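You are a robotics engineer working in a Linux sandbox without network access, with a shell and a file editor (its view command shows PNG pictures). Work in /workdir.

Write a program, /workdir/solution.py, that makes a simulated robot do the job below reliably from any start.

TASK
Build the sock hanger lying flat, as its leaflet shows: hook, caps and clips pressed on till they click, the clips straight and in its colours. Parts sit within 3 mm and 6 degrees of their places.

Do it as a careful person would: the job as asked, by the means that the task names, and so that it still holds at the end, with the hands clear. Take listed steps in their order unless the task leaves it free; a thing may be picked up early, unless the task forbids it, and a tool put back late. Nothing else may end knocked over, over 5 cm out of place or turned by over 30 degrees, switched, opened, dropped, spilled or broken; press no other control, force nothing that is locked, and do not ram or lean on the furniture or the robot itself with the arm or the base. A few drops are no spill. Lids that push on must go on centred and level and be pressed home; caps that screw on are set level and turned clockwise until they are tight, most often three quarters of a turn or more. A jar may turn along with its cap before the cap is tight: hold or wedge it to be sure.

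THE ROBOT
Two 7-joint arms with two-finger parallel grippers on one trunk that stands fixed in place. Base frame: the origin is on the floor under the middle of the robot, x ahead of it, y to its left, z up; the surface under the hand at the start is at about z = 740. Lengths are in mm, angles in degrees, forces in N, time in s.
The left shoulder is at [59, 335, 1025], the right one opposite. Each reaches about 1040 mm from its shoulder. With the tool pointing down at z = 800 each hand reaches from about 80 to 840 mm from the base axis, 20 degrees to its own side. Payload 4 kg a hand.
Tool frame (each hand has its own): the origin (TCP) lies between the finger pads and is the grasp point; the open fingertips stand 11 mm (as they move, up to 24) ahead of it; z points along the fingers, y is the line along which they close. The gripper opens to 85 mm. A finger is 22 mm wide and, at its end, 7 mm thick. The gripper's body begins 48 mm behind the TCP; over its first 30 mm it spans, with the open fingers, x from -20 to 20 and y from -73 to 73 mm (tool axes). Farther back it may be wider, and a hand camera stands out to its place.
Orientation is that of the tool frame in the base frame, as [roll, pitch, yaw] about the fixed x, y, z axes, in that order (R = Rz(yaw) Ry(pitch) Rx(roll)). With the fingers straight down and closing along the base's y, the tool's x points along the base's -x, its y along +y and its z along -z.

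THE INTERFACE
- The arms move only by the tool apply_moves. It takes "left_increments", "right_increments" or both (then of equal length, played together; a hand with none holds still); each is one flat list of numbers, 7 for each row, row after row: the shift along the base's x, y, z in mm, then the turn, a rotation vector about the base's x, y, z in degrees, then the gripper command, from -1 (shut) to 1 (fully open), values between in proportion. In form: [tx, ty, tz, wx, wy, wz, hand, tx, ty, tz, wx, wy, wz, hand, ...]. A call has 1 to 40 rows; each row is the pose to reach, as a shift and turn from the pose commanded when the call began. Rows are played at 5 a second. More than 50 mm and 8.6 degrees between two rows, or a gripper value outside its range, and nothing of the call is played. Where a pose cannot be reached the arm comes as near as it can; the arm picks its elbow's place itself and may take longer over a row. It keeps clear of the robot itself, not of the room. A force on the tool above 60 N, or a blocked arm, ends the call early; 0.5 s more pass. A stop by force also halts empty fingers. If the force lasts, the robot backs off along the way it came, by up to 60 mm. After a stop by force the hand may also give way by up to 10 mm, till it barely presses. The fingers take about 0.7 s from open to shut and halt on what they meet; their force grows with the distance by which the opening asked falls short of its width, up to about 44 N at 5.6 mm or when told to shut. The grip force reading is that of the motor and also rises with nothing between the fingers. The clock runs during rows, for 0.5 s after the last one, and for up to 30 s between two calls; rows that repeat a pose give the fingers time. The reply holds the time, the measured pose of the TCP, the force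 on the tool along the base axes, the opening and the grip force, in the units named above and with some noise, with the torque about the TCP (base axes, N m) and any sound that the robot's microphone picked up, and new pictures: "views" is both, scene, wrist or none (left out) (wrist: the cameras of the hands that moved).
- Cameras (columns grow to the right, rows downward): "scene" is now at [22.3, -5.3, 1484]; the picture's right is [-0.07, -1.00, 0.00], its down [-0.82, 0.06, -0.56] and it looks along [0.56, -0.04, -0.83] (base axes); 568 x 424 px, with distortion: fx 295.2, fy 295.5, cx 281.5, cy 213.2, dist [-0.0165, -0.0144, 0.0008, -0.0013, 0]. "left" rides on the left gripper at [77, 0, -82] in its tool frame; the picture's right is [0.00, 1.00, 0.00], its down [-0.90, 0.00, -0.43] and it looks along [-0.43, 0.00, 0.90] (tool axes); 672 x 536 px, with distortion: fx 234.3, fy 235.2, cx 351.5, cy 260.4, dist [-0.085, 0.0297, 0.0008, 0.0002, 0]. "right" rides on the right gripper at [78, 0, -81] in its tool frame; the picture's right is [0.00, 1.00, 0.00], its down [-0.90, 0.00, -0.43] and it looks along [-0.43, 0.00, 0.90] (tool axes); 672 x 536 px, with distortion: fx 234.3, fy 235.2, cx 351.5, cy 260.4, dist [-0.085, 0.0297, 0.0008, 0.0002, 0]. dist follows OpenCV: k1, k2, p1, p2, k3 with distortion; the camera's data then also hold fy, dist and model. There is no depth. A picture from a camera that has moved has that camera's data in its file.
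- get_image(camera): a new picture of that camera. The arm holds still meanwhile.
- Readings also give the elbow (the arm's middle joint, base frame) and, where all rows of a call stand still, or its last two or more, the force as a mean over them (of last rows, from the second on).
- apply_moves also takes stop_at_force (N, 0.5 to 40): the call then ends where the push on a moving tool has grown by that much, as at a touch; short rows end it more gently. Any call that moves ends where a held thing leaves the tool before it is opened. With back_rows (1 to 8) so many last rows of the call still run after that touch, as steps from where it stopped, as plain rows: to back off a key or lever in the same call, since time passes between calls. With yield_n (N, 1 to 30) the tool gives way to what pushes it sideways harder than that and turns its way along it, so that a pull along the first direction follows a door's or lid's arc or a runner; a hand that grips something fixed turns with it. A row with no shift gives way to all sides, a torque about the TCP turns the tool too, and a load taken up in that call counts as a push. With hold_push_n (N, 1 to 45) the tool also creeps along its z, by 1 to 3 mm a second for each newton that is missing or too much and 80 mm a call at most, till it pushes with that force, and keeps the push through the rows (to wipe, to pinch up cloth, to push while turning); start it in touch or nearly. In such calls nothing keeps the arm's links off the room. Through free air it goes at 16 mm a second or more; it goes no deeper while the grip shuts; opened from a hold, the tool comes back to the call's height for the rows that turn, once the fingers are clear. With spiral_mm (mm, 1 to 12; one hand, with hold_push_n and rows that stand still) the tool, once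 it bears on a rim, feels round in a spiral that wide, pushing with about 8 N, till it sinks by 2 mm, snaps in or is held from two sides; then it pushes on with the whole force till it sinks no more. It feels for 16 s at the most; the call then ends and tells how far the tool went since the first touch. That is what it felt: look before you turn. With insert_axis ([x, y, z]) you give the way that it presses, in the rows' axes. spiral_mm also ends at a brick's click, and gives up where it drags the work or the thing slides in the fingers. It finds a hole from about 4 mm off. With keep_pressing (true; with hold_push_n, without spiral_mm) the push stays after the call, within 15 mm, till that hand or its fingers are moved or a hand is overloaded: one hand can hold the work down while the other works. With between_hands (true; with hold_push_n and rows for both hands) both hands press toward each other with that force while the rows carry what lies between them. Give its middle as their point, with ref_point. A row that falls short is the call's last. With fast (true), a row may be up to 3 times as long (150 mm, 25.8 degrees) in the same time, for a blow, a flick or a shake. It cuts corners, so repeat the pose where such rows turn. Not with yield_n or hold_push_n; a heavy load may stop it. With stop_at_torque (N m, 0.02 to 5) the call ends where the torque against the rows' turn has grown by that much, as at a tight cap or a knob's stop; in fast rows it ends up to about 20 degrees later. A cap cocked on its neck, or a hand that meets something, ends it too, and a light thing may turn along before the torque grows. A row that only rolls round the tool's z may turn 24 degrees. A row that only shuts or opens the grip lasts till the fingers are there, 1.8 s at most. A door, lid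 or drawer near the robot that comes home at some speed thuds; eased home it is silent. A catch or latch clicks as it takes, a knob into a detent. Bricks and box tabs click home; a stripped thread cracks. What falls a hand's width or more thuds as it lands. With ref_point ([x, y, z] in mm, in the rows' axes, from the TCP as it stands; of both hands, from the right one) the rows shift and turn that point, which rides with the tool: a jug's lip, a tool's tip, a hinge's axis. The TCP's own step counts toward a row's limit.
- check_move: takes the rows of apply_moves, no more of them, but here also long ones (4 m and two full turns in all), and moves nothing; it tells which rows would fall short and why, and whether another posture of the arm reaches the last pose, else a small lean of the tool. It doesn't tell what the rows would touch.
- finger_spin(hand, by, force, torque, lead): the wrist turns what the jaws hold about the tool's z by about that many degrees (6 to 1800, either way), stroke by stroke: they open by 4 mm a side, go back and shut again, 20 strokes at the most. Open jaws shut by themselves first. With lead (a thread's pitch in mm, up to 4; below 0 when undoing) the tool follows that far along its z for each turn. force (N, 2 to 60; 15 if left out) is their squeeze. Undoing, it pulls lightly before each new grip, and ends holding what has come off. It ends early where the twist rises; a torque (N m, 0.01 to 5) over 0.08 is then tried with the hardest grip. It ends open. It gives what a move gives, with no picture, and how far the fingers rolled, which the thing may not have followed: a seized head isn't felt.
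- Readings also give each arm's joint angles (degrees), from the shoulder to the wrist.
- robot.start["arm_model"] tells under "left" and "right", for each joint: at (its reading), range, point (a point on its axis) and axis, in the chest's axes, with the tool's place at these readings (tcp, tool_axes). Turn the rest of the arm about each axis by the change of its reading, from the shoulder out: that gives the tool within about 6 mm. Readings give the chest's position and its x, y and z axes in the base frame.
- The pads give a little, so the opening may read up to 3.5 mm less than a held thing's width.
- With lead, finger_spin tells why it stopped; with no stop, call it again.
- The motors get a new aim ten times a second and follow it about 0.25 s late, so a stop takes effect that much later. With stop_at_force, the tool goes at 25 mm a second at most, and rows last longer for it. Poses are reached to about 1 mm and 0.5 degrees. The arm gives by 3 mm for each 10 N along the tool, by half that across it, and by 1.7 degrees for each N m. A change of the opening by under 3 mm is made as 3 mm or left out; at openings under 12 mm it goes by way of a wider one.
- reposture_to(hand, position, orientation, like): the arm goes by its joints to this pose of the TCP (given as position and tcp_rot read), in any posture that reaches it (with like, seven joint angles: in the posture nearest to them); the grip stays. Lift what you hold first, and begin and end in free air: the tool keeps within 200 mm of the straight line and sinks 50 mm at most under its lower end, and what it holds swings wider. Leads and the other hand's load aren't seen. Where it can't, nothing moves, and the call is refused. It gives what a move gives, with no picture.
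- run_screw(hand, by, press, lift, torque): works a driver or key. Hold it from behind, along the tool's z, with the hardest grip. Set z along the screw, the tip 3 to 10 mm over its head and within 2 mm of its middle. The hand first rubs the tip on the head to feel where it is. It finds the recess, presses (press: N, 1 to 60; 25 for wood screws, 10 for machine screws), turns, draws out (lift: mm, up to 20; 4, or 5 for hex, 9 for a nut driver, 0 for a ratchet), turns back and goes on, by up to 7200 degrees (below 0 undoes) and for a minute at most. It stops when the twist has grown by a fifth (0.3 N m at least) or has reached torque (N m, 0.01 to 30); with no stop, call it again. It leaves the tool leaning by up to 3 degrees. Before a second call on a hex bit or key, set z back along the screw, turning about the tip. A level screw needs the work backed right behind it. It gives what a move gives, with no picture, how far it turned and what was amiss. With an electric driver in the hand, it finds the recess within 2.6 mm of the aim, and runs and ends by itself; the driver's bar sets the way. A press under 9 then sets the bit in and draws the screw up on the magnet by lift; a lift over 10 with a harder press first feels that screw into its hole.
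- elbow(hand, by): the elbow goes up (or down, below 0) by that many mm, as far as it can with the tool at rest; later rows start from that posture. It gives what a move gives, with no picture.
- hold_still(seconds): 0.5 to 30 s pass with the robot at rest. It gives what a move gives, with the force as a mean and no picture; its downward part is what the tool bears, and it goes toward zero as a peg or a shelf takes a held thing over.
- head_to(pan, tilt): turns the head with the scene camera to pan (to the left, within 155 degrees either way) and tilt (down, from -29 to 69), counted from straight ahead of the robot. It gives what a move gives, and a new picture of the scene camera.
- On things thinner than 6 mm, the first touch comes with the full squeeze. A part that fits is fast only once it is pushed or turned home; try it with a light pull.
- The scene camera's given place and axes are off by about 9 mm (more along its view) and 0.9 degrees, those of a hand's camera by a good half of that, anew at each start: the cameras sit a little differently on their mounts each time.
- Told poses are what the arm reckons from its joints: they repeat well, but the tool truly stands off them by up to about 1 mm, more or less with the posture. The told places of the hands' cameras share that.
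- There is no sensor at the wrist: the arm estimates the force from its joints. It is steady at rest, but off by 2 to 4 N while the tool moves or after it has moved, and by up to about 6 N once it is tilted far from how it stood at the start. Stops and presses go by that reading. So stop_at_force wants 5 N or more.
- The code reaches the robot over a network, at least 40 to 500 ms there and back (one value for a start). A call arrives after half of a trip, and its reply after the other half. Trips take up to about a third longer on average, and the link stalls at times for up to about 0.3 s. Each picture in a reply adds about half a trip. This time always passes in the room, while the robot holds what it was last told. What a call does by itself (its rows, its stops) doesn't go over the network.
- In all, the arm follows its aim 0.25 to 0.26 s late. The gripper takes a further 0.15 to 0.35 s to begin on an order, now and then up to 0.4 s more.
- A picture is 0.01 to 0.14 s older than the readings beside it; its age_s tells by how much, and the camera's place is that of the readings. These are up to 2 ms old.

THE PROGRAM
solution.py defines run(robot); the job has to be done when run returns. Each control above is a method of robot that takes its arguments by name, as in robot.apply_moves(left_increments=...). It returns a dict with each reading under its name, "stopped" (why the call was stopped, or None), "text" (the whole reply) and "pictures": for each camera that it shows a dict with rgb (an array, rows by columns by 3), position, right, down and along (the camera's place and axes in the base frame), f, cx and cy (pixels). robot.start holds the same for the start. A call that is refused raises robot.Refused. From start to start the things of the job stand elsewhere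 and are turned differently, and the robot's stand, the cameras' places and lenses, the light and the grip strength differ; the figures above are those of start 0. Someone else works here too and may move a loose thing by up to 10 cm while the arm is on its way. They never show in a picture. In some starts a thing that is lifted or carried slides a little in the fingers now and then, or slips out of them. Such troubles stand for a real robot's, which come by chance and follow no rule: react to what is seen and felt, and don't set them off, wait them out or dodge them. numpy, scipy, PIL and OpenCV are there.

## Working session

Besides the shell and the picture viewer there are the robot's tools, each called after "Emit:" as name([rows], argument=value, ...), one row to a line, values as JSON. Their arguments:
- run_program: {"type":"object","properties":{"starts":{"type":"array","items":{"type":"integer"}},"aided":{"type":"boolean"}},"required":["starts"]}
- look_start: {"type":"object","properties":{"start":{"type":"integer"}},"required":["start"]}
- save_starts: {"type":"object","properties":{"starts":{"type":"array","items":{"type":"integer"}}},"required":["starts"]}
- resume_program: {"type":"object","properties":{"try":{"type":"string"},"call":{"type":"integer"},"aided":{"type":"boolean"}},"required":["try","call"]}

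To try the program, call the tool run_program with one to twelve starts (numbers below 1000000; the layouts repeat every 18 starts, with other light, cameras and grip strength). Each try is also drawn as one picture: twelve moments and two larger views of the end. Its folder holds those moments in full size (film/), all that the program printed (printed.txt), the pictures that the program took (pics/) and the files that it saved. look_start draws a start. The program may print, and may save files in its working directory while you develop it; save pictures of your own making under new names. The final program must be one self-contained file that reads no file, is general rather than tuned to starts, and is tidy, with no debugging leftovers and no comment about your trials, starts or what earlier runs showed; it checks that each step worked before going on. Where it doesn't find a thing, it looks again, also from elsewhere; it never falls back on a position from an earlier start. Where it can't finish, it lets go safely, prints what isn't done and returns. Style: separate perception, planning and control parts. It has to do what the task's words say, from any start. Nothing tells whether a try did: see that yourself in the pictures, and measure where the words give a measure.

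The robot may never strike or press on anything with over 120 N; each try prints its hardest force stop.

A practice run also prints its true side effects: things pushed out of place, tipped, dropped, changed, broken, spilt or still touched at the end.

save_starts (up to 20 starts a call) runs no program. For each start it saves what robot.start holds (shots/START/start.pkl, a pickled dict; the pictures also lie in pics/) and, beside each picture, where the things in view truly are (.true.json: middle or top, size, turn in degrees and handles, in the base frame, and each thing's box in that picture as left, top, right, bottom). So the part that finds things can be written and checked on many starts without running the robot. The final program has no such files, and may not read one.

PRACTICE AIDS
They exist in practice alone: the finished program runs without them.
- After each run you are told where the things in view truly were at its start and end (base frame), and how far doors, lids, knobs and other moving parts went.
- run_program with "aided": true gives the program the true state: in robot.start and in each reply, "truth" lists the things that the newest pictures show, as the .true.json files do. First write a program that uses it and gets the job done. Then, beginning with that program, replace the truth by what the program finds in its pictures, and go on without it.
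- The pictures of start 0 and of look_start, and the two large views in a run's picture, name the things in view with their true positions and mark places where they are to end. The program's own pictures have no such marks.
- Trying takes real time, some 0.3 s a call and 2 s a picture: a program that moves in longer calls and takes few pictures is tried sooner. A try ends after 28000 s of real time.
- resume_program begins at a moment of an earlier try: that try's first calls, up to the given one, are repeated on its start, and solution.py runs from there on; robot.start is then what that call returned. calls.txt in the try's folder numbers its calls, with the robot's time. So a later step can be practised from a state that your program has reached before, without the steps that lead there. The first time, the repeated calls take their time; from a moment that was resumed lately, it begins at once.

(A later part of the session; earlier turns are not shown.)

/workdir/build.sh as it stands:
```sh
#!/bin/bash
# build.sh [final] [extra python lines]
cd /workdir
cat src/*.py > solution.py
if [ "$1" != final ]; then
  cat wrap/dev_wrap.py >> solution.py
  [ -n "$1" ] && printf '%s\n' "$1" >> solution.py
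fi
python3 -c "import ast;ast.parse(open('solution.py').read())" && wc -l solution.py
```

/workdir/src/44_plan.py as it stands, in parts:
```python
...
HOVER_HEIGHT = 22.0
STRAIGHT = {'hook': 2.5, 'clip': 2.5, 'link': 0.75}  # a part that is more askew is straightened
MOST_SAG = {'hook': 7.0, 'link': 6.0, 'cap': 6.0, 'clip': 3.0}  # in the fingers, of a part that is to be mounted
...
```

Emit:
run_program(starts=[57,58,59,60,61,62])

```text
start 57: the program ran to its end; ended at 1039 s after 584 calls; force stops 0; side effects: none; picture: runs/034_start57/film.png
truly, at the start (base frame, mm): white hanger frame middle [666.0, 85.0, 760.0], turned -90.0 degrees; teal hanger bar middle [488.0, 124.0, 760.0], turned -89.0 degrees; grey hanger link middle [763.0, 501.0, 755.0], turned 147.0 degrees; grey hanger link middle [850.0, -178.0, 746.0], turned -66.0 degrees; teal hanger hook middle [725.0, -259.0, 756.0], turned -23.0 degrees; black press cap middle [807.0, 179.0, 746.0], turned -172.0 degrees; black press cap middle [730.0, 288.0, 755.0], turned 8.0 degrees; black press cap middle [663.0, -229.0, 755.0], turned -169.0 degrees; black press cap middle [808.0, -357.0, 746.0], turned -81.0 degrees; red hanger clip middle [457.0, 415.0, 756.0], turned -1.0 degrees; yellow hanger clip middle [546.0, 152.0, 756.0], turned 158.0 degrees; blue hanger clip middle [636.0, 312.0, 756.0], turned 123.0 degrees; blue hanger clip middle [498.0, -137.0, 756.0], turned -77.0 degrees; yellow hanger clip middle [441.0, -331.0, 756.0], turned -133.0 degrees; red hanger clip middle [580.0, 460.0, 756.0], turned -90.0 degrees; blue hanger clip middle [493.0, -77.0, 756.0], turned 106.0 degrees
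truly, at the end (base frame, mm): white hanger frame middle [680.0, 88.0, 760.0], turned -90.0 degrees; teal hanger bar middle [563.0, 86.0, 761.0], turned -90.0 degrees; grey hanger link middle [606.0, 237.0, 766.0], turned 91.0 degrees; grey hanger link middle [606.0, -63.0, 766.0], turned -90.0 degrees; teal hanger hook middle [737.0, 87.0, 756.0], turned -90.0 degrees; black press cap middle [558.0, 236.0, 770.0], turned -171.0 degrees; black press cap middle [654.0, 238.0, 770.0], turned 8.0 degrees; black press cap middle [654.0, -62.0, 770.0], turned -169.0 degrees; black press cap middle [558.0, -64.0, 770.0], turned -75.0 degrees; red hanger clip middle [620.0, -27.0, 756.0], turned -90.0 degrees; yellow hanger clip middle [620.0, 19.0, 756.0], turned -90.0 degrees; blue hanger clip middle [524.0, 201.0, 756.0], turned -90.0 degrees; blue hanger clip middle [620.0, 65.0, 756.0], turned -90.0 degrees; yellow hanger clip middle [524.0, 63.0, 756.0], turned -90.0 degrees; red hanger clip middle [524.0, 155.0, 756.0], turned -90.0 degrees; blue hanger clip middle [620.0, 110.0, 756.0], turned -90.0 degrees
The sock hanger is built.

start 58: the program ran to its end; ended at 1044 s after 594 calls; force stops 0; side effects: none; picture: runs/034_start58/film.png
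truly, at the start (base frame, mm): white hanger frame middle [617.0, -57.0, 760.0], turned -89.0 degrees; teal hanger bar middle [411.0, -45.0, 760.0], turned -104.0 degrees; grey hanger link middle [772.0, 266.0, 751.0], turned 69.0 degrees; grey hanger link middle [774.0, -408.0, 751.0], turned 144.0 degrees; teal hanger hook middle [648.0, -283.0, 756.0], turned -125.0 degrees; black press cap middle [672.0, 319.0, 755.0], turned -108.0 degrees; black press cap middle [691.0, 192.0, 755.0], turned 61.0 degrees; black press cap middle [759.0, -277.0, 746.0], turned 106.0 degrees; black press cap middle [696.0, -352.0, 755.0], turned 34.0 degrees; red hanger clip middle [527.0, 382.0, 756.0], turned -48.0 degrees; yellow hanger clip middle [521.0, -217.0, 756.0], turned 23.0 degrees; blue hanger clip middle [500.0, 279.0, 756.0], turned -92.0 degrees; blue hanger clip middle [545.0, -318.0, 756.0], turned 101.0 degrees; yellow hanger clip middle [417.0, -256.0, 756.0], turned -81.0 degrees; red hanger clip middle [522.0, 315.0, 756.0], turned -89.0 degrees; blue hanger clip middle [565.0, -460.0, 756.0], turned -30.0 degrees
truly, at the end (base frame, mm): white hanger frame middle [629.0, -53.0, 760.0], turned -89.0 degrees; teal hanger bar middle [512.0, -55.0, 761.0], turned -90.0 degrees; grey hanger link middle [554.0, 96.0, 766.0], turned 91.0 degrees; grey hanger link middle [557.0, -204.0, 766.0], turned -89.0 degrees; teal hanger hook middle [687.0, -53.0, 756.0], turned -90.0 degrees; black press cap middle [506.0, 95.0, 770.0], turned -106.0 degrees; black press cap middle [602.0, 96.0, 770.0], turned 62.0 degrees; black press cap middle [508.0, -205.0, 770.0], turned 131.0 degrees; black press cap middle [605.0, -204.0, 770.0], turned 35.0 degrees; red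 hanger clip middle [474.0, -125.0, 756.0], turned -90.0 degrees; yellow hanger clip middle [569.0, 15.0, 756.0], turned -89.0 degrees; blue hanger clip middle [474.0, -171.0, 756.0], turned -89.0 degrees; blue hanger clip middle [570.0, -77.0, 756.0], turned -89.0 degrees; yellow hanger clip middle [570.0, -123.0, 756.0], turned -90.0 degrees; red hanger clip middle [473.0, 13.0, 756.0], turned -90.0 degrees; blue hanger clip middle [569.0, -31.0, 756.0], turned -90.0 degrees
Trouble: the fingers met something at the blue clip
The sock hanger is built.

start 59: the program ran to its end; ended at 1066 s after 571 calls; force stops 0; side effects: none; picture: runs/034_start59/film.png
truly, at the start (base frame, mm): white hanger frame middle [715.0, -65.0, 760.0], turned -90.0 degrees; teal hanger bar middle [529.0, -65.0, 760.0], turned -90.0 degrees; grey hanger link middle [728.0, 356.0, 755.0], turned 84.0 degrees; grey hanger link middle [854.0, -494.0, 748.0], turned 1.0 degrees; teal hanger hook middle [765.0, -315.0, 756.0], turned -90.0 degrees; black press cap middle [817.0, 60.0, 755.0], turned -173.0 degrees; black press cap middle [857.0, 241.0, 746.0], turned 101.0 degrees; black press cap middle [858.0, -234.0, 746.0], turned 110.0 degrees; black press cap middle [730.0, -390.0, 755.0], turned -90.0 degrees; red hanger clip middle [618.0, 107.0, 756.0], turned -180.0 degrees; yellow hanger clip middle [642.0, -464.0, 756.0], turned -74.0 degrees; blue hanger clip middle [559.0, 304.0, 756.0], turned -9.0 degrees; blue hanger clip middle [663.0, -318.0, 756.0], turned -98.0 degrees; yellow hanger clip middle [531.0, -510.0, 756.0], turned -178.0 degrees; red hanger clip middle [694.0, 285.0, 756.0], turned -60.0 degrees; blue hanger clip middle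 [514.0, -323.0, 756.0], turned -48.0 degrees
truly, at the end (base frame, mm): white hanger frame middle [729.0, -67.0, 760.0], turned -90.0 degrees; teal hanger bar middle [613.0, -67.0, 761.0], turned -90.0 degrees; grey hanger link middle [656.0, 83.0, 766.0], turned 90.0 degrees; grey hanger link middle [656.0, -217.0, 766.0], turned 90.0 degrees; teal hanger hook middle [787.0, -67.0, 756.0], turned -90.0 degrees; black press cap middle [704.0, 83.0, 770.0], turned 177.0 degrees; black press cap middle [608.0, 83.0, 770.0], turned 101.0 degrees; black press cap middle [704.0, -217.0, 770.0], turned 110.0 degrees; black press cap middle [608.0, -217.0, 770.0], turned -90.0 degrees; red hanger clip middle [574.0, -135.0, 756.0], turned -90.0 degrees; yellow hanger clip middle [574.0, -90.0, 756.0], turned -90.0 degrees; blue hanger clip middle [670.0, -44.0, 756.0], turned -90.0 degrees; blue hanger clip middle [574.0, -181.0, 756.0], turned -90.0 degrees; yellow hanger clip middle [574.0, -44.0, 756.0], turned -90.0 degrees; red hanger clip middle [670.0, 48.0, 756.0], turned -90.0 degrees; blue hanger clip middle [574.0, 48.0, 756.0], turned -90.0 degrees
Trouble: the fingers missed the black cap
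The sock hanger is built.

start 60: the program ran to its end; ended at 1048 s after 599 calls; force stops 0; side effects: none; picture: runs/034_start60/film.png
truly, at the start (base frame, mm): white hanger frame middle [715.0, -65.0, 760.0], turned -90.0 degrees; teal hanger bar middle [459.0, -10.0, 753.0], turned -91.0 degrees; grey hanger link middle [751.0, 179.0, 755.0], turned -156.0 degrees; grey hanger link middle [783.0, -471.0, 755.0], turned 34.0 degrees; teal hanger hook middle [808.0, -151.0, 756.0], turned 31.0 degrees; black press cap middle [842.0, -46.0, 748.0], turned -92.0 degrees; black press cap middle [742.0, 387.0, 746.0], turned 175.0 degrees; black press cap middle [746.0, -394.0, 755.0], turned -37.0 degrees; black press cap middle [712.0, -257.0, 755.0], turned -26.0 degrees; red hanger clip middle [601.0, 39.0, 756.0], turned 86.0 degrees; yellow hanger clip middle [506.0, -283.0, 756.0], turned 85.0 degrees; blue hanger clip middle [540.0, 378.0, 756.0], turned 1.0 degrees; blue hanger clip middle [648.0, -396.0, 756.0], turned -88.0 degrees; yellow hanger clip middle [615.0, -489.0, 756.0], turned 129.0 degrees; red hanger clip middle [627.0, 94.0, 756.0], turned 93.0 degrees; blue hanger clip middle [594.0, -300.0, 756.0], turned -15.0 degrees
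truly, at the end (base frame, mm): white hanger frame middle [726.0, -69.0, 760.0], turned -90.0 degrees; teal hanger bar middle [609.0, -69.0, 761.0], turned -90.0 degrees; grey hanger link middle [652.0, 81.0, 766.0], turned -90.0 degrees; grey hanger link middle [653.0, -219.0, 766.0], turned 90.0 degrees; teal hanger hook middle [784.0, -68.0, 756.0], turned -87.0 degrees; black press cap middle [604.0, 81.0, 770.0], turned -121.0 degrees; black press cap middle [700.0, 81.0, 770.0], turned 85.0 degrees; black press cap middle [605.0, -219.0, 770.0], turned -38.0 degrees; black press cap middle [701.0, -219.0, 770.0], turned -26.0 degrees; red hanger clip middle [667.0, -184.0, 756.0], turned -90.0 degrees; yellow hanger clip middle [667.0, -139.0, 756.0], turned -90.0 degrees; blue hanger clip middle [667.0, -92.0, 756.0], turned -90.0 degrees; blue hanger clip middle [570.0, 46.0, 756.0], turned -89.0 degrees; yellow hanger clip middle [570.0, -46.0, 756.0], turned -90.0 degrees; red hanger clip middle [571.0, -138.0, 756.0], turned -90.0 degrees; blue hanger clip middle [571.0, -184.0, 756.0], turned -90.0 degrees
The sock hanger is built.

start 61: the program ran to its end; ended at 897 s after 540 calls; force stops 0; side effects: none; picture: runs/034_start61/film.png
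truly, at the start (base frame, mm): white hanger frame middle [665.0, 35.0, 760.0], turned -90.0 degrees; teal hanger bar middle [524.0, 2.0, 760.0], turned 91.0 degrees; grey hanger link middle [737.0, 262.0, 755.0], turned 166.0 degrees; grey hanger link middle [735.0, -201.0, 755.0], turned 69.0 degrees; teal hanger hook middle [758.0, -83.0, 756.0], turned 168.0 degrees; black press cap middle [807.0, 393.0, 746.0], turned 89.0 degrees; black press cap middle [743.0, 61.0, 755.0], turned -126.0 degrees; black press cap middle [699.0, -327.0, 755.0], turned 136.0 degrees; black press cap middle [832.0, -281.0, 746.0], turned 37.0 degrees; red hanger clip middle [469.0, 129.0, 756.0], turned 6.0 degrees; yellow hanger clip middle [471.0, -191.0, 756.0], turned -6.0 degrees; blue hanger clip middle [461.0, 461.0, 756.0], turned -130.0 degrees; blue hanger clip middle [580.0, -270.0, 756.0], turned -90.0 degrees; yellow hanger clip middle [481.0, -411.0, 755.0], turned 7.0 degrees; red hanger clip middle [597.0, 235.0, 756.0], turned -85.0 degrees; blue hanger clip middle [646.0, -181.0, 756.0], turned 172.0 degrees
truly, at the end (base frame, mm): white hanger frame middle [673.0, 32.0, 760.0], turned -90.0 degrees; teal hanger bar middle [556.0, 33.0, 761.0], turned -90.0 degrees; grey hanger link middle [599.0, 183.0, 766.0], turned 90.0 degrees; grey hanger link middle [600.0, -117.0, 766.0], turned 90.0 degrees; teal hanger hook middle [731.0, 33.0, 756.0], turned -89.0 degrees; black press cap middle [551.0, 183.0, 770.0], turned 89.0 degrees; black press cap middle [647.0, 182.0, 770.0], turned -127.0 degrees; black press cap middle [648.0, -118.0, 770.0], turned 136.0 degrees; black press cap middle [552.0, -117.0, 770.0], turned 38.0 degrees; red hanger clip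 middle [614.0, -83.0, 756.0], turned -90.0 degrees; yellow hanger clip middle [614.0, -37.0, 756.0], turned -90.0 degrees; blue hanger clip middle [614.0, 9.0, 756.0], turned -90.0 degrees; blue hanger clip middle [518.0, 148.0, 756.0], turned -90.0 degrees; yellow hanger clip middle [518.0, 10.0, 756.0], turned -90.0 degrees; red hanger clip middle [613.0, 147.0, 756.0], turned -89.0 degrees; blue hanger clip middle [518.0, -82.0, 756.0], turned -90.0 degrees
The sock hanger is built.

start 62: the program ran to its end; ended at 1099 s after 644 calls; force stops 0; side effects: none; picture: runs/034_start62/film.png
truly, at the start (base frame, mm): white hanger frame middle [615.0, 85.0, 760.0], turned -90.0 degrees; teal hanger bar middle [429.0, 85.0, 760.0], turned -90.0 degrees; grey hanger link middle [715.0, 518.0, 755.0], turned -49.0 degrees; grey hanger link middle [889.0, -176.0, 746.0], turned 50.0 degrees; teal hanger hook middle [739.0, -117.0, 754.0], turned -5.0 degrees; black press cap middle [705.0, 324.0, 755.0], turned -147.0 degrees; black press cap middle [621.0, 492.0, 755.0], turned 2.0 degrees; black press cap middle [661.0, -201.0, 755.0], turned -111.0 degrees; black press cap middle [618.0, -281.0, 755.0], turned 113.0 degrees; red hanger clip middle [527.0, 458.0, 756.0], turned 101.0 degrees; yellow hanger clip middle [417.0, -115.0, 756.0], turned 111.0 degrees; blue hanger clip middle [393.0, 304.0, 757.0], turned -84.0 degrees; blue hanger clip middle [530.0, -265.0, 756.0], turned 33.0 degrees; yellow hanger clip middle [450.0, -381.0, 749.0], turned -2.0 degrees; red hanger clip middle [408.0, 538.0, 747.0], turned -80.0 degrees; blue hanger clip middle [543.0, -162.0, 756.0], turned 125.0 degrees
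truly, at the end (base frame, mm): white hanger frame middle [626.0, 88.0, 760.0], turned -91.0 degrees; teal hanger bar middle [509.0, 89.0, 761.0], turned -91.0 degrees; grey hanger link middle [554.0, 239.0, 766.0], turned -90.0 degrees; grey hanger link middle [550.0, -61.0, 766.0], turned 90.0 degrees; teal hanger hook middle [684.0, 87.0, 756.0], turned -91.0 degrees; black press cap middle [602.0, 238.0, 770.0], turned -146.0 degrees; black press cap middle [506.0, 239.0, 770.0], turned 2.0 degrees; black press cap middle [598.0, -62.0, 770.0], turned -81.0 degrees; black press cap middle [502.0, -61.0, 770.0], turned 112.0 degrees; red hanger clip middle [469.0, 20.0, 756.0], turned -90.0 degrees; yellow hanger clip middle [566.0, 20.0, 756.0], turned -91.0 degrees; blue hanger clip middle [468.0, -26.0, 756.0], turned -91.0 degrees; blue hanger clip middle [567.0, 112.0, 756.0], turned -91.0 degrees; yellow hanger clip middle [470.0, 66.0, 756.0], turned -91.0 degrees; red hanger clip middle [471.0, 158.0, 756.0], turned -91.0 degrees; blue hanger clip middle [566.0, 66.0, 756.0], turned -91.0 degrees
Trouble: the fingers missed the teal hook
Trouble: the fingers have no room at the bar's clip 2
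The sock hanger is built.
```

```bash
cd /workdir && ./lg 034_start60 g 'seat the hook|INSPECTED|END' ; n=$(grep -n 'no room' runs/034_start62/log.txt | head -1 | cut -d: -f1); ./lg 034_start62 $((n-12)) $((n+40)); for s in 57 58 59 60 61 62; do W=600 ./lg 034_start$s g 'INSPECTED|END'; done
```

```text
234: seat the hook [0.1 0.4 0.0 h2.3]
246: seat the hook [0.5 0.1 0.0 h2.3]
1055:seat the hook [0.2 0.2 0.0 h2.1]
1090:INSPECTED hook 0.2 0.2 h2.1; left link 0.1 3.0 h-2.6; frame's left cap 0.3 0.4 h-0.0; frame's clip 1 0.2 0.5 h0.0; frame's clip 2 0.3 0.1 h0.2; frame's clip 3 0.5 -0
1116:seat the hook [0.1 0.3 0.0 h2.1]
1151:INSPECTED hook 0.1 0.3 h2.1; left link -0.0 0.6 h0.6; frame's left cap 0.3 0.1 h-0.0; frame's clip 1 0.3 0.4 h0.1; frame's clip 2 0.1 0.1 h0.3; frame's clip 3 0.5 -0
1155:END 599 calls 1048.2 s; cpu 67
 #468 816s l 2 [546.0 461.8 880.2 y-168.8 p12.0 r0.1] F [-1. 0. -2.] w34.4
 #469 818s l reposture_to [546.4 462.2 880.0 y-169.1 p12.1 r0.2] F [-0. -0. -1.] w34.4
 #470 820s l 6 [519.9 455.8 802.5 y-168.5 p11.8 r-0.3] F [-1. 1. -1.] w34.4
 #471 823s l 8 [519.2 455.2 778.0 y-168.2 p11.9 r0.1] F [-1. 1. -2.] w34.4 s8
 #472 824s l 1 [519.1 455.7 777.7 y-168.2 p11.9 r0.1] F [-1. 1. -1.] w18.5
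 #473 826s l 6 [519.5 455.5 819.7 y-168.2 p11.9 r0.1] F [-1. -0. -2.] w18.5
> mount <the bar's clip 2>
 #474 831s l 20 [465.3 170.7 819.7 y-8.3 p12.0 r0.0] F [-1. 0. -2.] w18.5
 #475 832s l 5 [462.7 157.3 799.9 y-0.6 p12.0 r0.1] F [-1. 0. -1.] w18.5
 #476 picture 477_left
 held red clip r0 [487.4 156.7 771.6 h-0.5 t0.4] s0.76 moved [-0.87 -0.21 -0.06] [-0.16 -0.31 0.39]
 track bar 0.96 [502.7 88.0 h-0.9] moved [-0.3 0.6 0.0 h-0.0]
 !! TROUBLE the fingers have no room at the bar's clip 2
> recover
 #477 834s l 1 [462.8 157.2 800.1 y-0.6 p12.0 r0.1] F [-1. -0. -1.] w18.5
 #478 835s l 3 [462.0 157.4 820.0 y-0.6 p12.0 r0.1] F [-1. 1. -2.] w18.5
 > lay_down [590.6 456.7 h-0.0]
 #479 838s l 9 [566.2 457.3 819.1 y-0.2 p11.9 r0.1] F [-2. -1. -0.] w18.5
 #480 picture 481_left
 held red clip r0 [590.7 456.7 791.0 h-0.1 t0.5] s0.84 moved [-0.16 -0.17 0.26] [ 0.01 -0.21 0.08]
 observe view481 [548.59 456.74 756.45] 100 (0.0s)
 #481 839s l 2 [566.9 456.9 799.8 y-0.2 p11.4 r-0.0] F [-1. -2. -2.] w18.5
 #482 841s l 7 [566.0 457.2 778.1 y-0.2 p11.4 r0.6] F [-2. -0. -0.] w18.5 s8
 #483 842s l 1 [566.0 457.1 778.2 y-0.2 p11.4 r0.6] F [-2. -0. -0.] w28.1
 #484 844s l 6 [565.8 456.8 816.6 y-0.2 p11.4 r0.6] F [-0. 0. -2.] w28.1
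 > review
 #485 847s l 10 [536.9 88.1 942.1 y0.4 p9.9 r0.0] F [-1. -0. -2.] w84.7
 #486 picture 487_left
 track frame 0.94 [598.6 87.8 h-0.9] moved [0.3 0.3 0.0 h-0.2]
 track bar 0.93 [503.8 87.6 h-0.9] moved [1.2 -0.4 0.0 h0.0]
 track frame 0.94 [598.6 87.8 h-0.9] moved [0.0 -0.0 0.0 h-0.0]
 track bar 0.93 [503.8 87.6 h-0.9] moved [-0.0 0.0 0.0 h0.0]
 observe view487 [558.27 88.03 749.45] 240 (0.0s)
 #487 849s l 4 [464.1 157.4 875.6 y-0.0 p11.9 r-0.3] F [-0. 0. -2.] w84.7
 #488 picture 489_left
 observe view489 [462.7 157.3 749.45] 170 (0.0s)
< next_plan Plan(left G(blue clip r0 [423.9 304.5 754.9 h4.0 t10.3] s0.77 tool[380.2 301.5 776.2 y4.0 p-4.0 r-0.0] w16.1 o42.1) -> [476.9 273.8 h30.0]) (0.6s)
> look_at blue clip r0 [423.9 304.5 754.9 h4.0 t10.3] s0.77 4.05
 #489 851s l 2 [464.3 157.8 880.3 y-0.0 p11.9 r-0.2] F [-1. 0. -2.] w84.7
 #490 854s l reposture_to [464.4 157.7 880.3 y0.1 p12.0 r-0.4] F [-1. -1. -2.] w84.7
 #491 856s l 5 [370.5 300.4 837.0 y4.1 p12.0 r-0.1] F [-2. -0. -1.] w84.7
 #492 picture 493_left
 observe view493 [381.41 301.55 754.4 ] 110 (0.2s)
 fresh blue clip r0 [425.3 307.0 756.3 h6.1 t11.9] s0.84 moved [1.46 2.56 1.33]
< next_plan Plan(left G(blue clip r0 [425.3 307.0 756.3 h6.1 t11.9] s0.84 tool[381.8 302.4 776.2 y6.1 p-4.0 r-0.0] w15.8 o41.8) -> [476.9 273.8 h30.0]) (0.4s)
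> pick G(blue clip r0 [425.3 307.0 756.3 h6.1 t11.9] s0.84 tool[381.8 302.4 776.2 y6.1 p-4.0 r-0.0] w15.8 o41.8)
 #493 859s l 7 [381.8 302.2 799.9 y5.9 p-4.1 r0.3] F [-2. -1. -2.] w42.2
 #494 861s l 7 [381.7 302.6 776.5 y6.0 p-4.1 r0.3] F [-1. 0. -2.] w42.2 s8
 #495 862s l 1 [381.8 302.7 776.7 y6.0 p-4.1 r0.3] F [-1. 0. -2.] w17.0
 #496 864s l 7 [381.4 302.9 826.9 y6.0 p-4.1 r0.3] F [-2. 1. -2.] w17.0
> lay_down [476.9 273.8 h30.0]
1086:INSPECTED hook 0.1 -0.0 h-0.7; left link 0.4 -0.2 h1.0; frame's left cap 0.3 0.1 h-0.0; frame's clip 1 0.3 0.4 h0.2; frame's clip 2 0.1 -0.1 h0.2; frame's clip 3 0.5 -0.7 h-0.1; right link 0.2 -1.3 h0.5; frame's right cap 0.2 -0.1 h0.0; frame's clip 4 0.5 0.7 h0.3; frame's clip 5 0.1 0.2 h0.0; frame's clip 6 0.2 -0.3 h0.3; bar's right cap 0.4 -0.3 h0.0; bar's clip 4 0.5 0.8 h0.1; bar's clip 5 0.4 0.5 h-0.2; bar's clip 6 0.6 -0.2 h-0.1; bar's left cap 0.4 0.3 h-0.0; bar's clip 1 0.6 0.3 h0.3; bar's clip 2 0.4 -0.3 h0.2; bar's clip 3 0.6 -0.7 h0.1; bar 1.0 -1.9 h-0.1
1147:INSPECTED hook 0.2 0.3 h-0.8; left link 0.3 0.1 h0.8; frame's left cap 0.4 0.2 h-0.0; frame's clip 1 0.3 0.4 h0.2; frame's clip 2 0.3 -0.1 h0.2; frame's clip 3 0.5 -0.7 h-0.1; right link -0.2 -0.6 h-0.2; frame's right cap 0.2 -0.1 h-0.0; frame's clip 4 0.5 0.7 h0.3; frame's clip 5 0.2 0.2 h-0.0; frame's clip 6 0.3 -0.3 h0.3; bar's right cap 0.5 -0.3 h0.0; bar's clip 4 0.6 0.7 h0.2; bar's clip 5 0.5 0.4 h-0.2; bar's clip 6 0.7 -0.3 h-0.1; bar's left cap 0.4 0.3 h-0.0; bar's clip 1 0.5 0.2 h0.2; bar's clip 2 0.5 -0.5 h0.1; bar's clip 3 0.5 -0.8 h0.1; bar 0.7 -1.1 h-0.2
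1151:END 584 calls 1038.9 s; cpu 64
1116:INSPECTED hook 0.2 0.1 h-0.6; left link 0.3 -1.3 h2.3; frame's left cap 0.4 0.5 h0.0; frame's clip 1 0.2 0.4 h-0.2; frame's clip 2 0.2 -0.1 h-0.2; frame's clip 3 0.5 -0.6 h-0.5; right link 0.4 -2.3 h2.1; frame's right cap 0.4 -0.7 h-0.0; frame's clip 4 0.5 0.8 h0.4; frame's clip 5 0.1 0.2 h-0.6; frame's clip 6 0.2 -0.4 h0.2; bar's right cap 0.5 -0.3 h0.0; bar's clip 4 0.5 0.9 h-0.4; bar's clip 5 0.4 0.5 h-0.0; bar's clip 6 0.7 -0.2 h0.1; bar's left cap 0.5 0.2 h0.0; bar's clip 1 0.6 0.1 h0.2; bar's clip 2 0.5 -0.4 h0.0; bar's clip 3 0.6 -0.7 h-0.0; bar 0.9 -3.9 h-0.0
1177:INSPECTED hook 0.2 0.2 h-0.6; left link 0.2 0.6 h0.5; frame's left cap 0.3 0.3 h-0.0; frame's clip 1 0.2 0.5 h-0.1; frame's clip 2 0.1 0.1 h-0.1; frame's clip 3 0.4 -0.5 h-0.4; right link 0.4 -0.2 h-0.2; frame's right cap 0.3 -0.4 h0.0; frame's clip 4 0.4 0.7 h0.4; frame's clip 5 0.1 0.2 h-0.5; frame's clip 6 0.2 -0.4 h0.2; bar's right cap 0.5 -0.3 h0.0; bar's clip 4 0.5 0.9 h-0.3; bar's clip 5 0.4 0.5 h-0.0; bar's clip 6 0.6 -0.2 h-0.0; bar's left cap 0.4 0.1 h0.0; bar's clip 1 0.5 -0.1 h-0.1; bar's clip 2 0.4 -0.5 h-0.1; bar's clip 3 0.5 -0.8 h-0.0; bar 0.1 -0.6 h-0.2
1181:END 594 calls 1044.3 s; cpu 62
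1121:INSPECTED hook 0.3 -0.3 h0.2; left link -0.1 0.4 h-0.1; frame's left cap 0.1 -0.1 h0.0; frame's clip 1 0.1 0.4 h0.3; frame's clip 2 0.1 -0.0 h0.3; frame's clip 3 0.4 -0.5 h-0.3; right link 0.1 -0.2 h-0.6; frame's right cap 0.2 -0.0 h-0.0; frame's clip 4 0.5 0.5 h0.3; frame's clip 5 0.0 -0.0 h0.2; frame's clip 6 0.3 -0.3 h0.3; bar's right cap 0.4 -0.3 h-0.0; bar's clip 4 0.5 0.4 h0.1; bar's clip 5 0.4 0.2 h-0.1; bar's clip 6 0.7 -0.2 h-0.3; bar's left cap 0.4 0.1 h0.0; bar's clip 1 0.5 -0.0 h0.3; bar's clip 2 0.3 -0.4 h0.1; bar's clip 3 0.6 -0.7 h0.2; bar 0.9 0.4 h0.1
1125:END 571 calls 1066.0 s; cpu 67
1090:INSPECTED hook 0.2 0.2 h2.1; left link 0.1 3.0 h-2.6; frame's left cap 0.3 0.4 h-0.0; frame's clip 1 0.2 0.5 h0.0; frame's clip 2 0.3 0.1 h0.2; frame's clip 3 0.5 -0.5 h0.1; right link 0.2 2.2 h-3.0; frame's right cap 0.2 -0.1 h-0.0; frame's clip 4 0.5 0.8 h-0.0; frame's clip 5 0.1 0.3 h0.1; frame's clip 6 0.2 -0.2 h-0.3; bar's right cap 0.5 -0.1 h0.0; bar's clip 4 0.5 0.8 h0.4; bar's clip 5 0.4 0.6 h-0.2; bar's clip 6 0.6 -0.0 h-0.7; bar's left cap 0.5 0.4 h0.0; bar's clip 1 0.6 0.3 h-0.0; bar's clip 2 0.5 -0.1 h-0.1; bar's clip 3 0.7 -0.5 h0.2; bar 0.8 4.9 h0.0
1151:INSPECTED hook 0.1 0.3 h2.1; left link -0.0 0.6 h0.6; frame's left cap 0.3 0.1 h-0.0; frame's clip 1 0.3 0.4 h0.1; frame's clip 2 0.1 0.1 h0.3; frame's clip 3 0.5 -0.6 h0.1; right link 0.3 -0.1 h-0.7; frame's right cap 0.3 -0.1 h-0.0; frame's clip 4 0.5 0.9 h-0.0; frame's clip 5 0.1 0.3 h0.2; frame's clip 6 0.3 -0.1 h-0.3; bar's right cap 0.4 -0.2 h0.0; bar's clip 4 0.6 0.6 h0.2; bar's clip 5 0.4 0.5 h-0.0; bar's clip 6 0.7 -0.2 h-0.6; bar's left cap 0.4 0.4 h0.0; bar's clip 1 0.6 0.2 h-0.2; bar's clip 2 0.5 -0.2 h-0.1; bar's clip 3 0.5 -0.5 h0.2; bar 0.4 0.8 h0.1
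1155:END 599 calls 1048.2 s; cpu 67
1045:INSPECTED hook 0.1 0.3 h0.5; left link 0.1 0.5 h-0.4; frame's left cap 0.0 -0.2 h-0.0; frame's clip 1 0.0 0.2 h0.5; frame's clip 2 -0.1 0.1 h0.2; frame's clip 3 0.3 -0.3 h-0.3; right link 0.3 0.4 h-0.6; frame's right cap 0.0 0.0 h0.0; frame's clip 4 0.3 0.4 h0.0; frame's clip 5 -0.1 0.0 h-0.1; frame's clip 6 0.0 -0.1 h0.1; bar's right cap 0.3 0.1 h-0.0; bar's clip 4 0.5 0.4 h-0.3; bar's clip 5 0.4 0.5 h0.1; bar's clip 6 0.5 0.1 h0.1; bar's left cap 0.4 -0.2 h0.0; bar's clip 1 0.7 -0.1 h-0.0; bar's clip 2 0.5 -0.3 h0.1; bar's clip 3 0.6 -0.4 h0.3; bar 0.9 1.0 h-0.0
1049:END 540 calls 896.6 s; cpu 61
1179:INSPECTED hook 0.1 -0.1 h-0.3; left link 0.4 -0.9 h1.7; frame's left cap 0.3 0.4 h-0.0; frame's clip 1 0.2 0.4 h0.1; frame's clip 2 0.1 -0.1 h0.2; frame's clip 3 0.4 -0.6 h-0.2; right link 0.1 -1.5 h1.0; frame's right cap 0.3 -0.4 h-0.0; frame's clip 4 0.5 0.6 h0.0; frame's clip 5 0.1 -0.1 h-0.7; frame's clip 6 0.2 -0.5 h-0.0; bar's right cap 0.7 -0.4 h-0.0; bar's clip 4 0.7 0.8 h-0.0; bar's clip 5 0.6 0.3 h0.6; bar's clip 6 0.8 -0.2 h0.3; bar's left cap 0.4 0.1 h-0.0; bar's clip 1 0.5 -0.0 h0.3; bar's clip 2 0.5 -0.7 h0.1; bar's clip 3 0.6 -0.9 h-0.2; bar 0.6 -2.9 h-0.1
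1240:INSPECTED hook 0.0 0.0 h-0.3; left link -0.0 0.4 h0.4; frame's left cap 0.2 0.4 h0.0; frame's clip 1 0.2 0.4 h0.1; frame's clip 2 0.1 -0.1 h0.1; frame's clip 3 0.5 -0.7 h-0.2; right link 0.4 0.2 h-0.0; frame's right cap 0.5 -0.4 h0.0; frame's clip 4 0.6 0.8 h-0.0; frame's clip 5 0.2 0.1 h-0.7; frame's clip 6 0.4 -0.4 h0.1; bar's right cap 0.6 -0.4 h-0.0; bar's clip 4 0.6 0.6 h0.0; bar's clip 5 0.5 0.3 h0.5; bar's clip 6 0.7 -0.2 h0.3; bar's left cap 0.5 0.2 h-0.0; bar's clip 1 0.6 0.0 h0.2; bar's clip 2 0.5 -0.6 h-0.0; bar's clip 3 0.5 -0.9 h-0.1; bar 0.4 -0.4 h-0.2
1244:END 644 calls 1099.0 s; cpu 67
```

View /workdir/runs/034_start62/film.png

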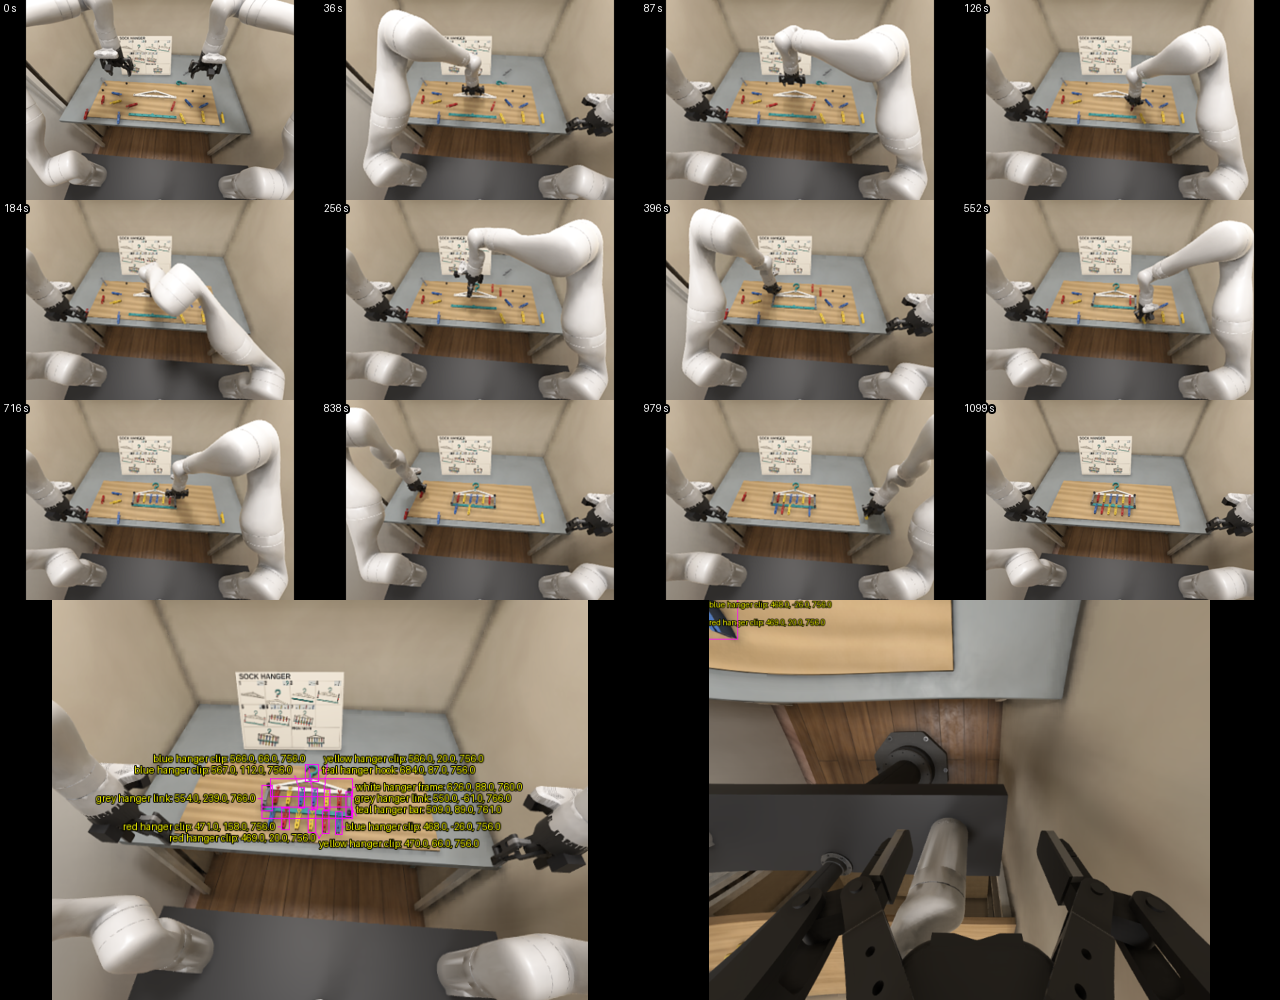

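```bash
cd /workdir && sed -i "s/STRAIGHT = {'hook': 2.5,/STRAIGHT = {'hook': 2.0,/" src/44_plan.py && ./build.sh 'MOST_TROUBLES = 14; MOST_STEPS = 160'
```

```text
2789 solution.py
```

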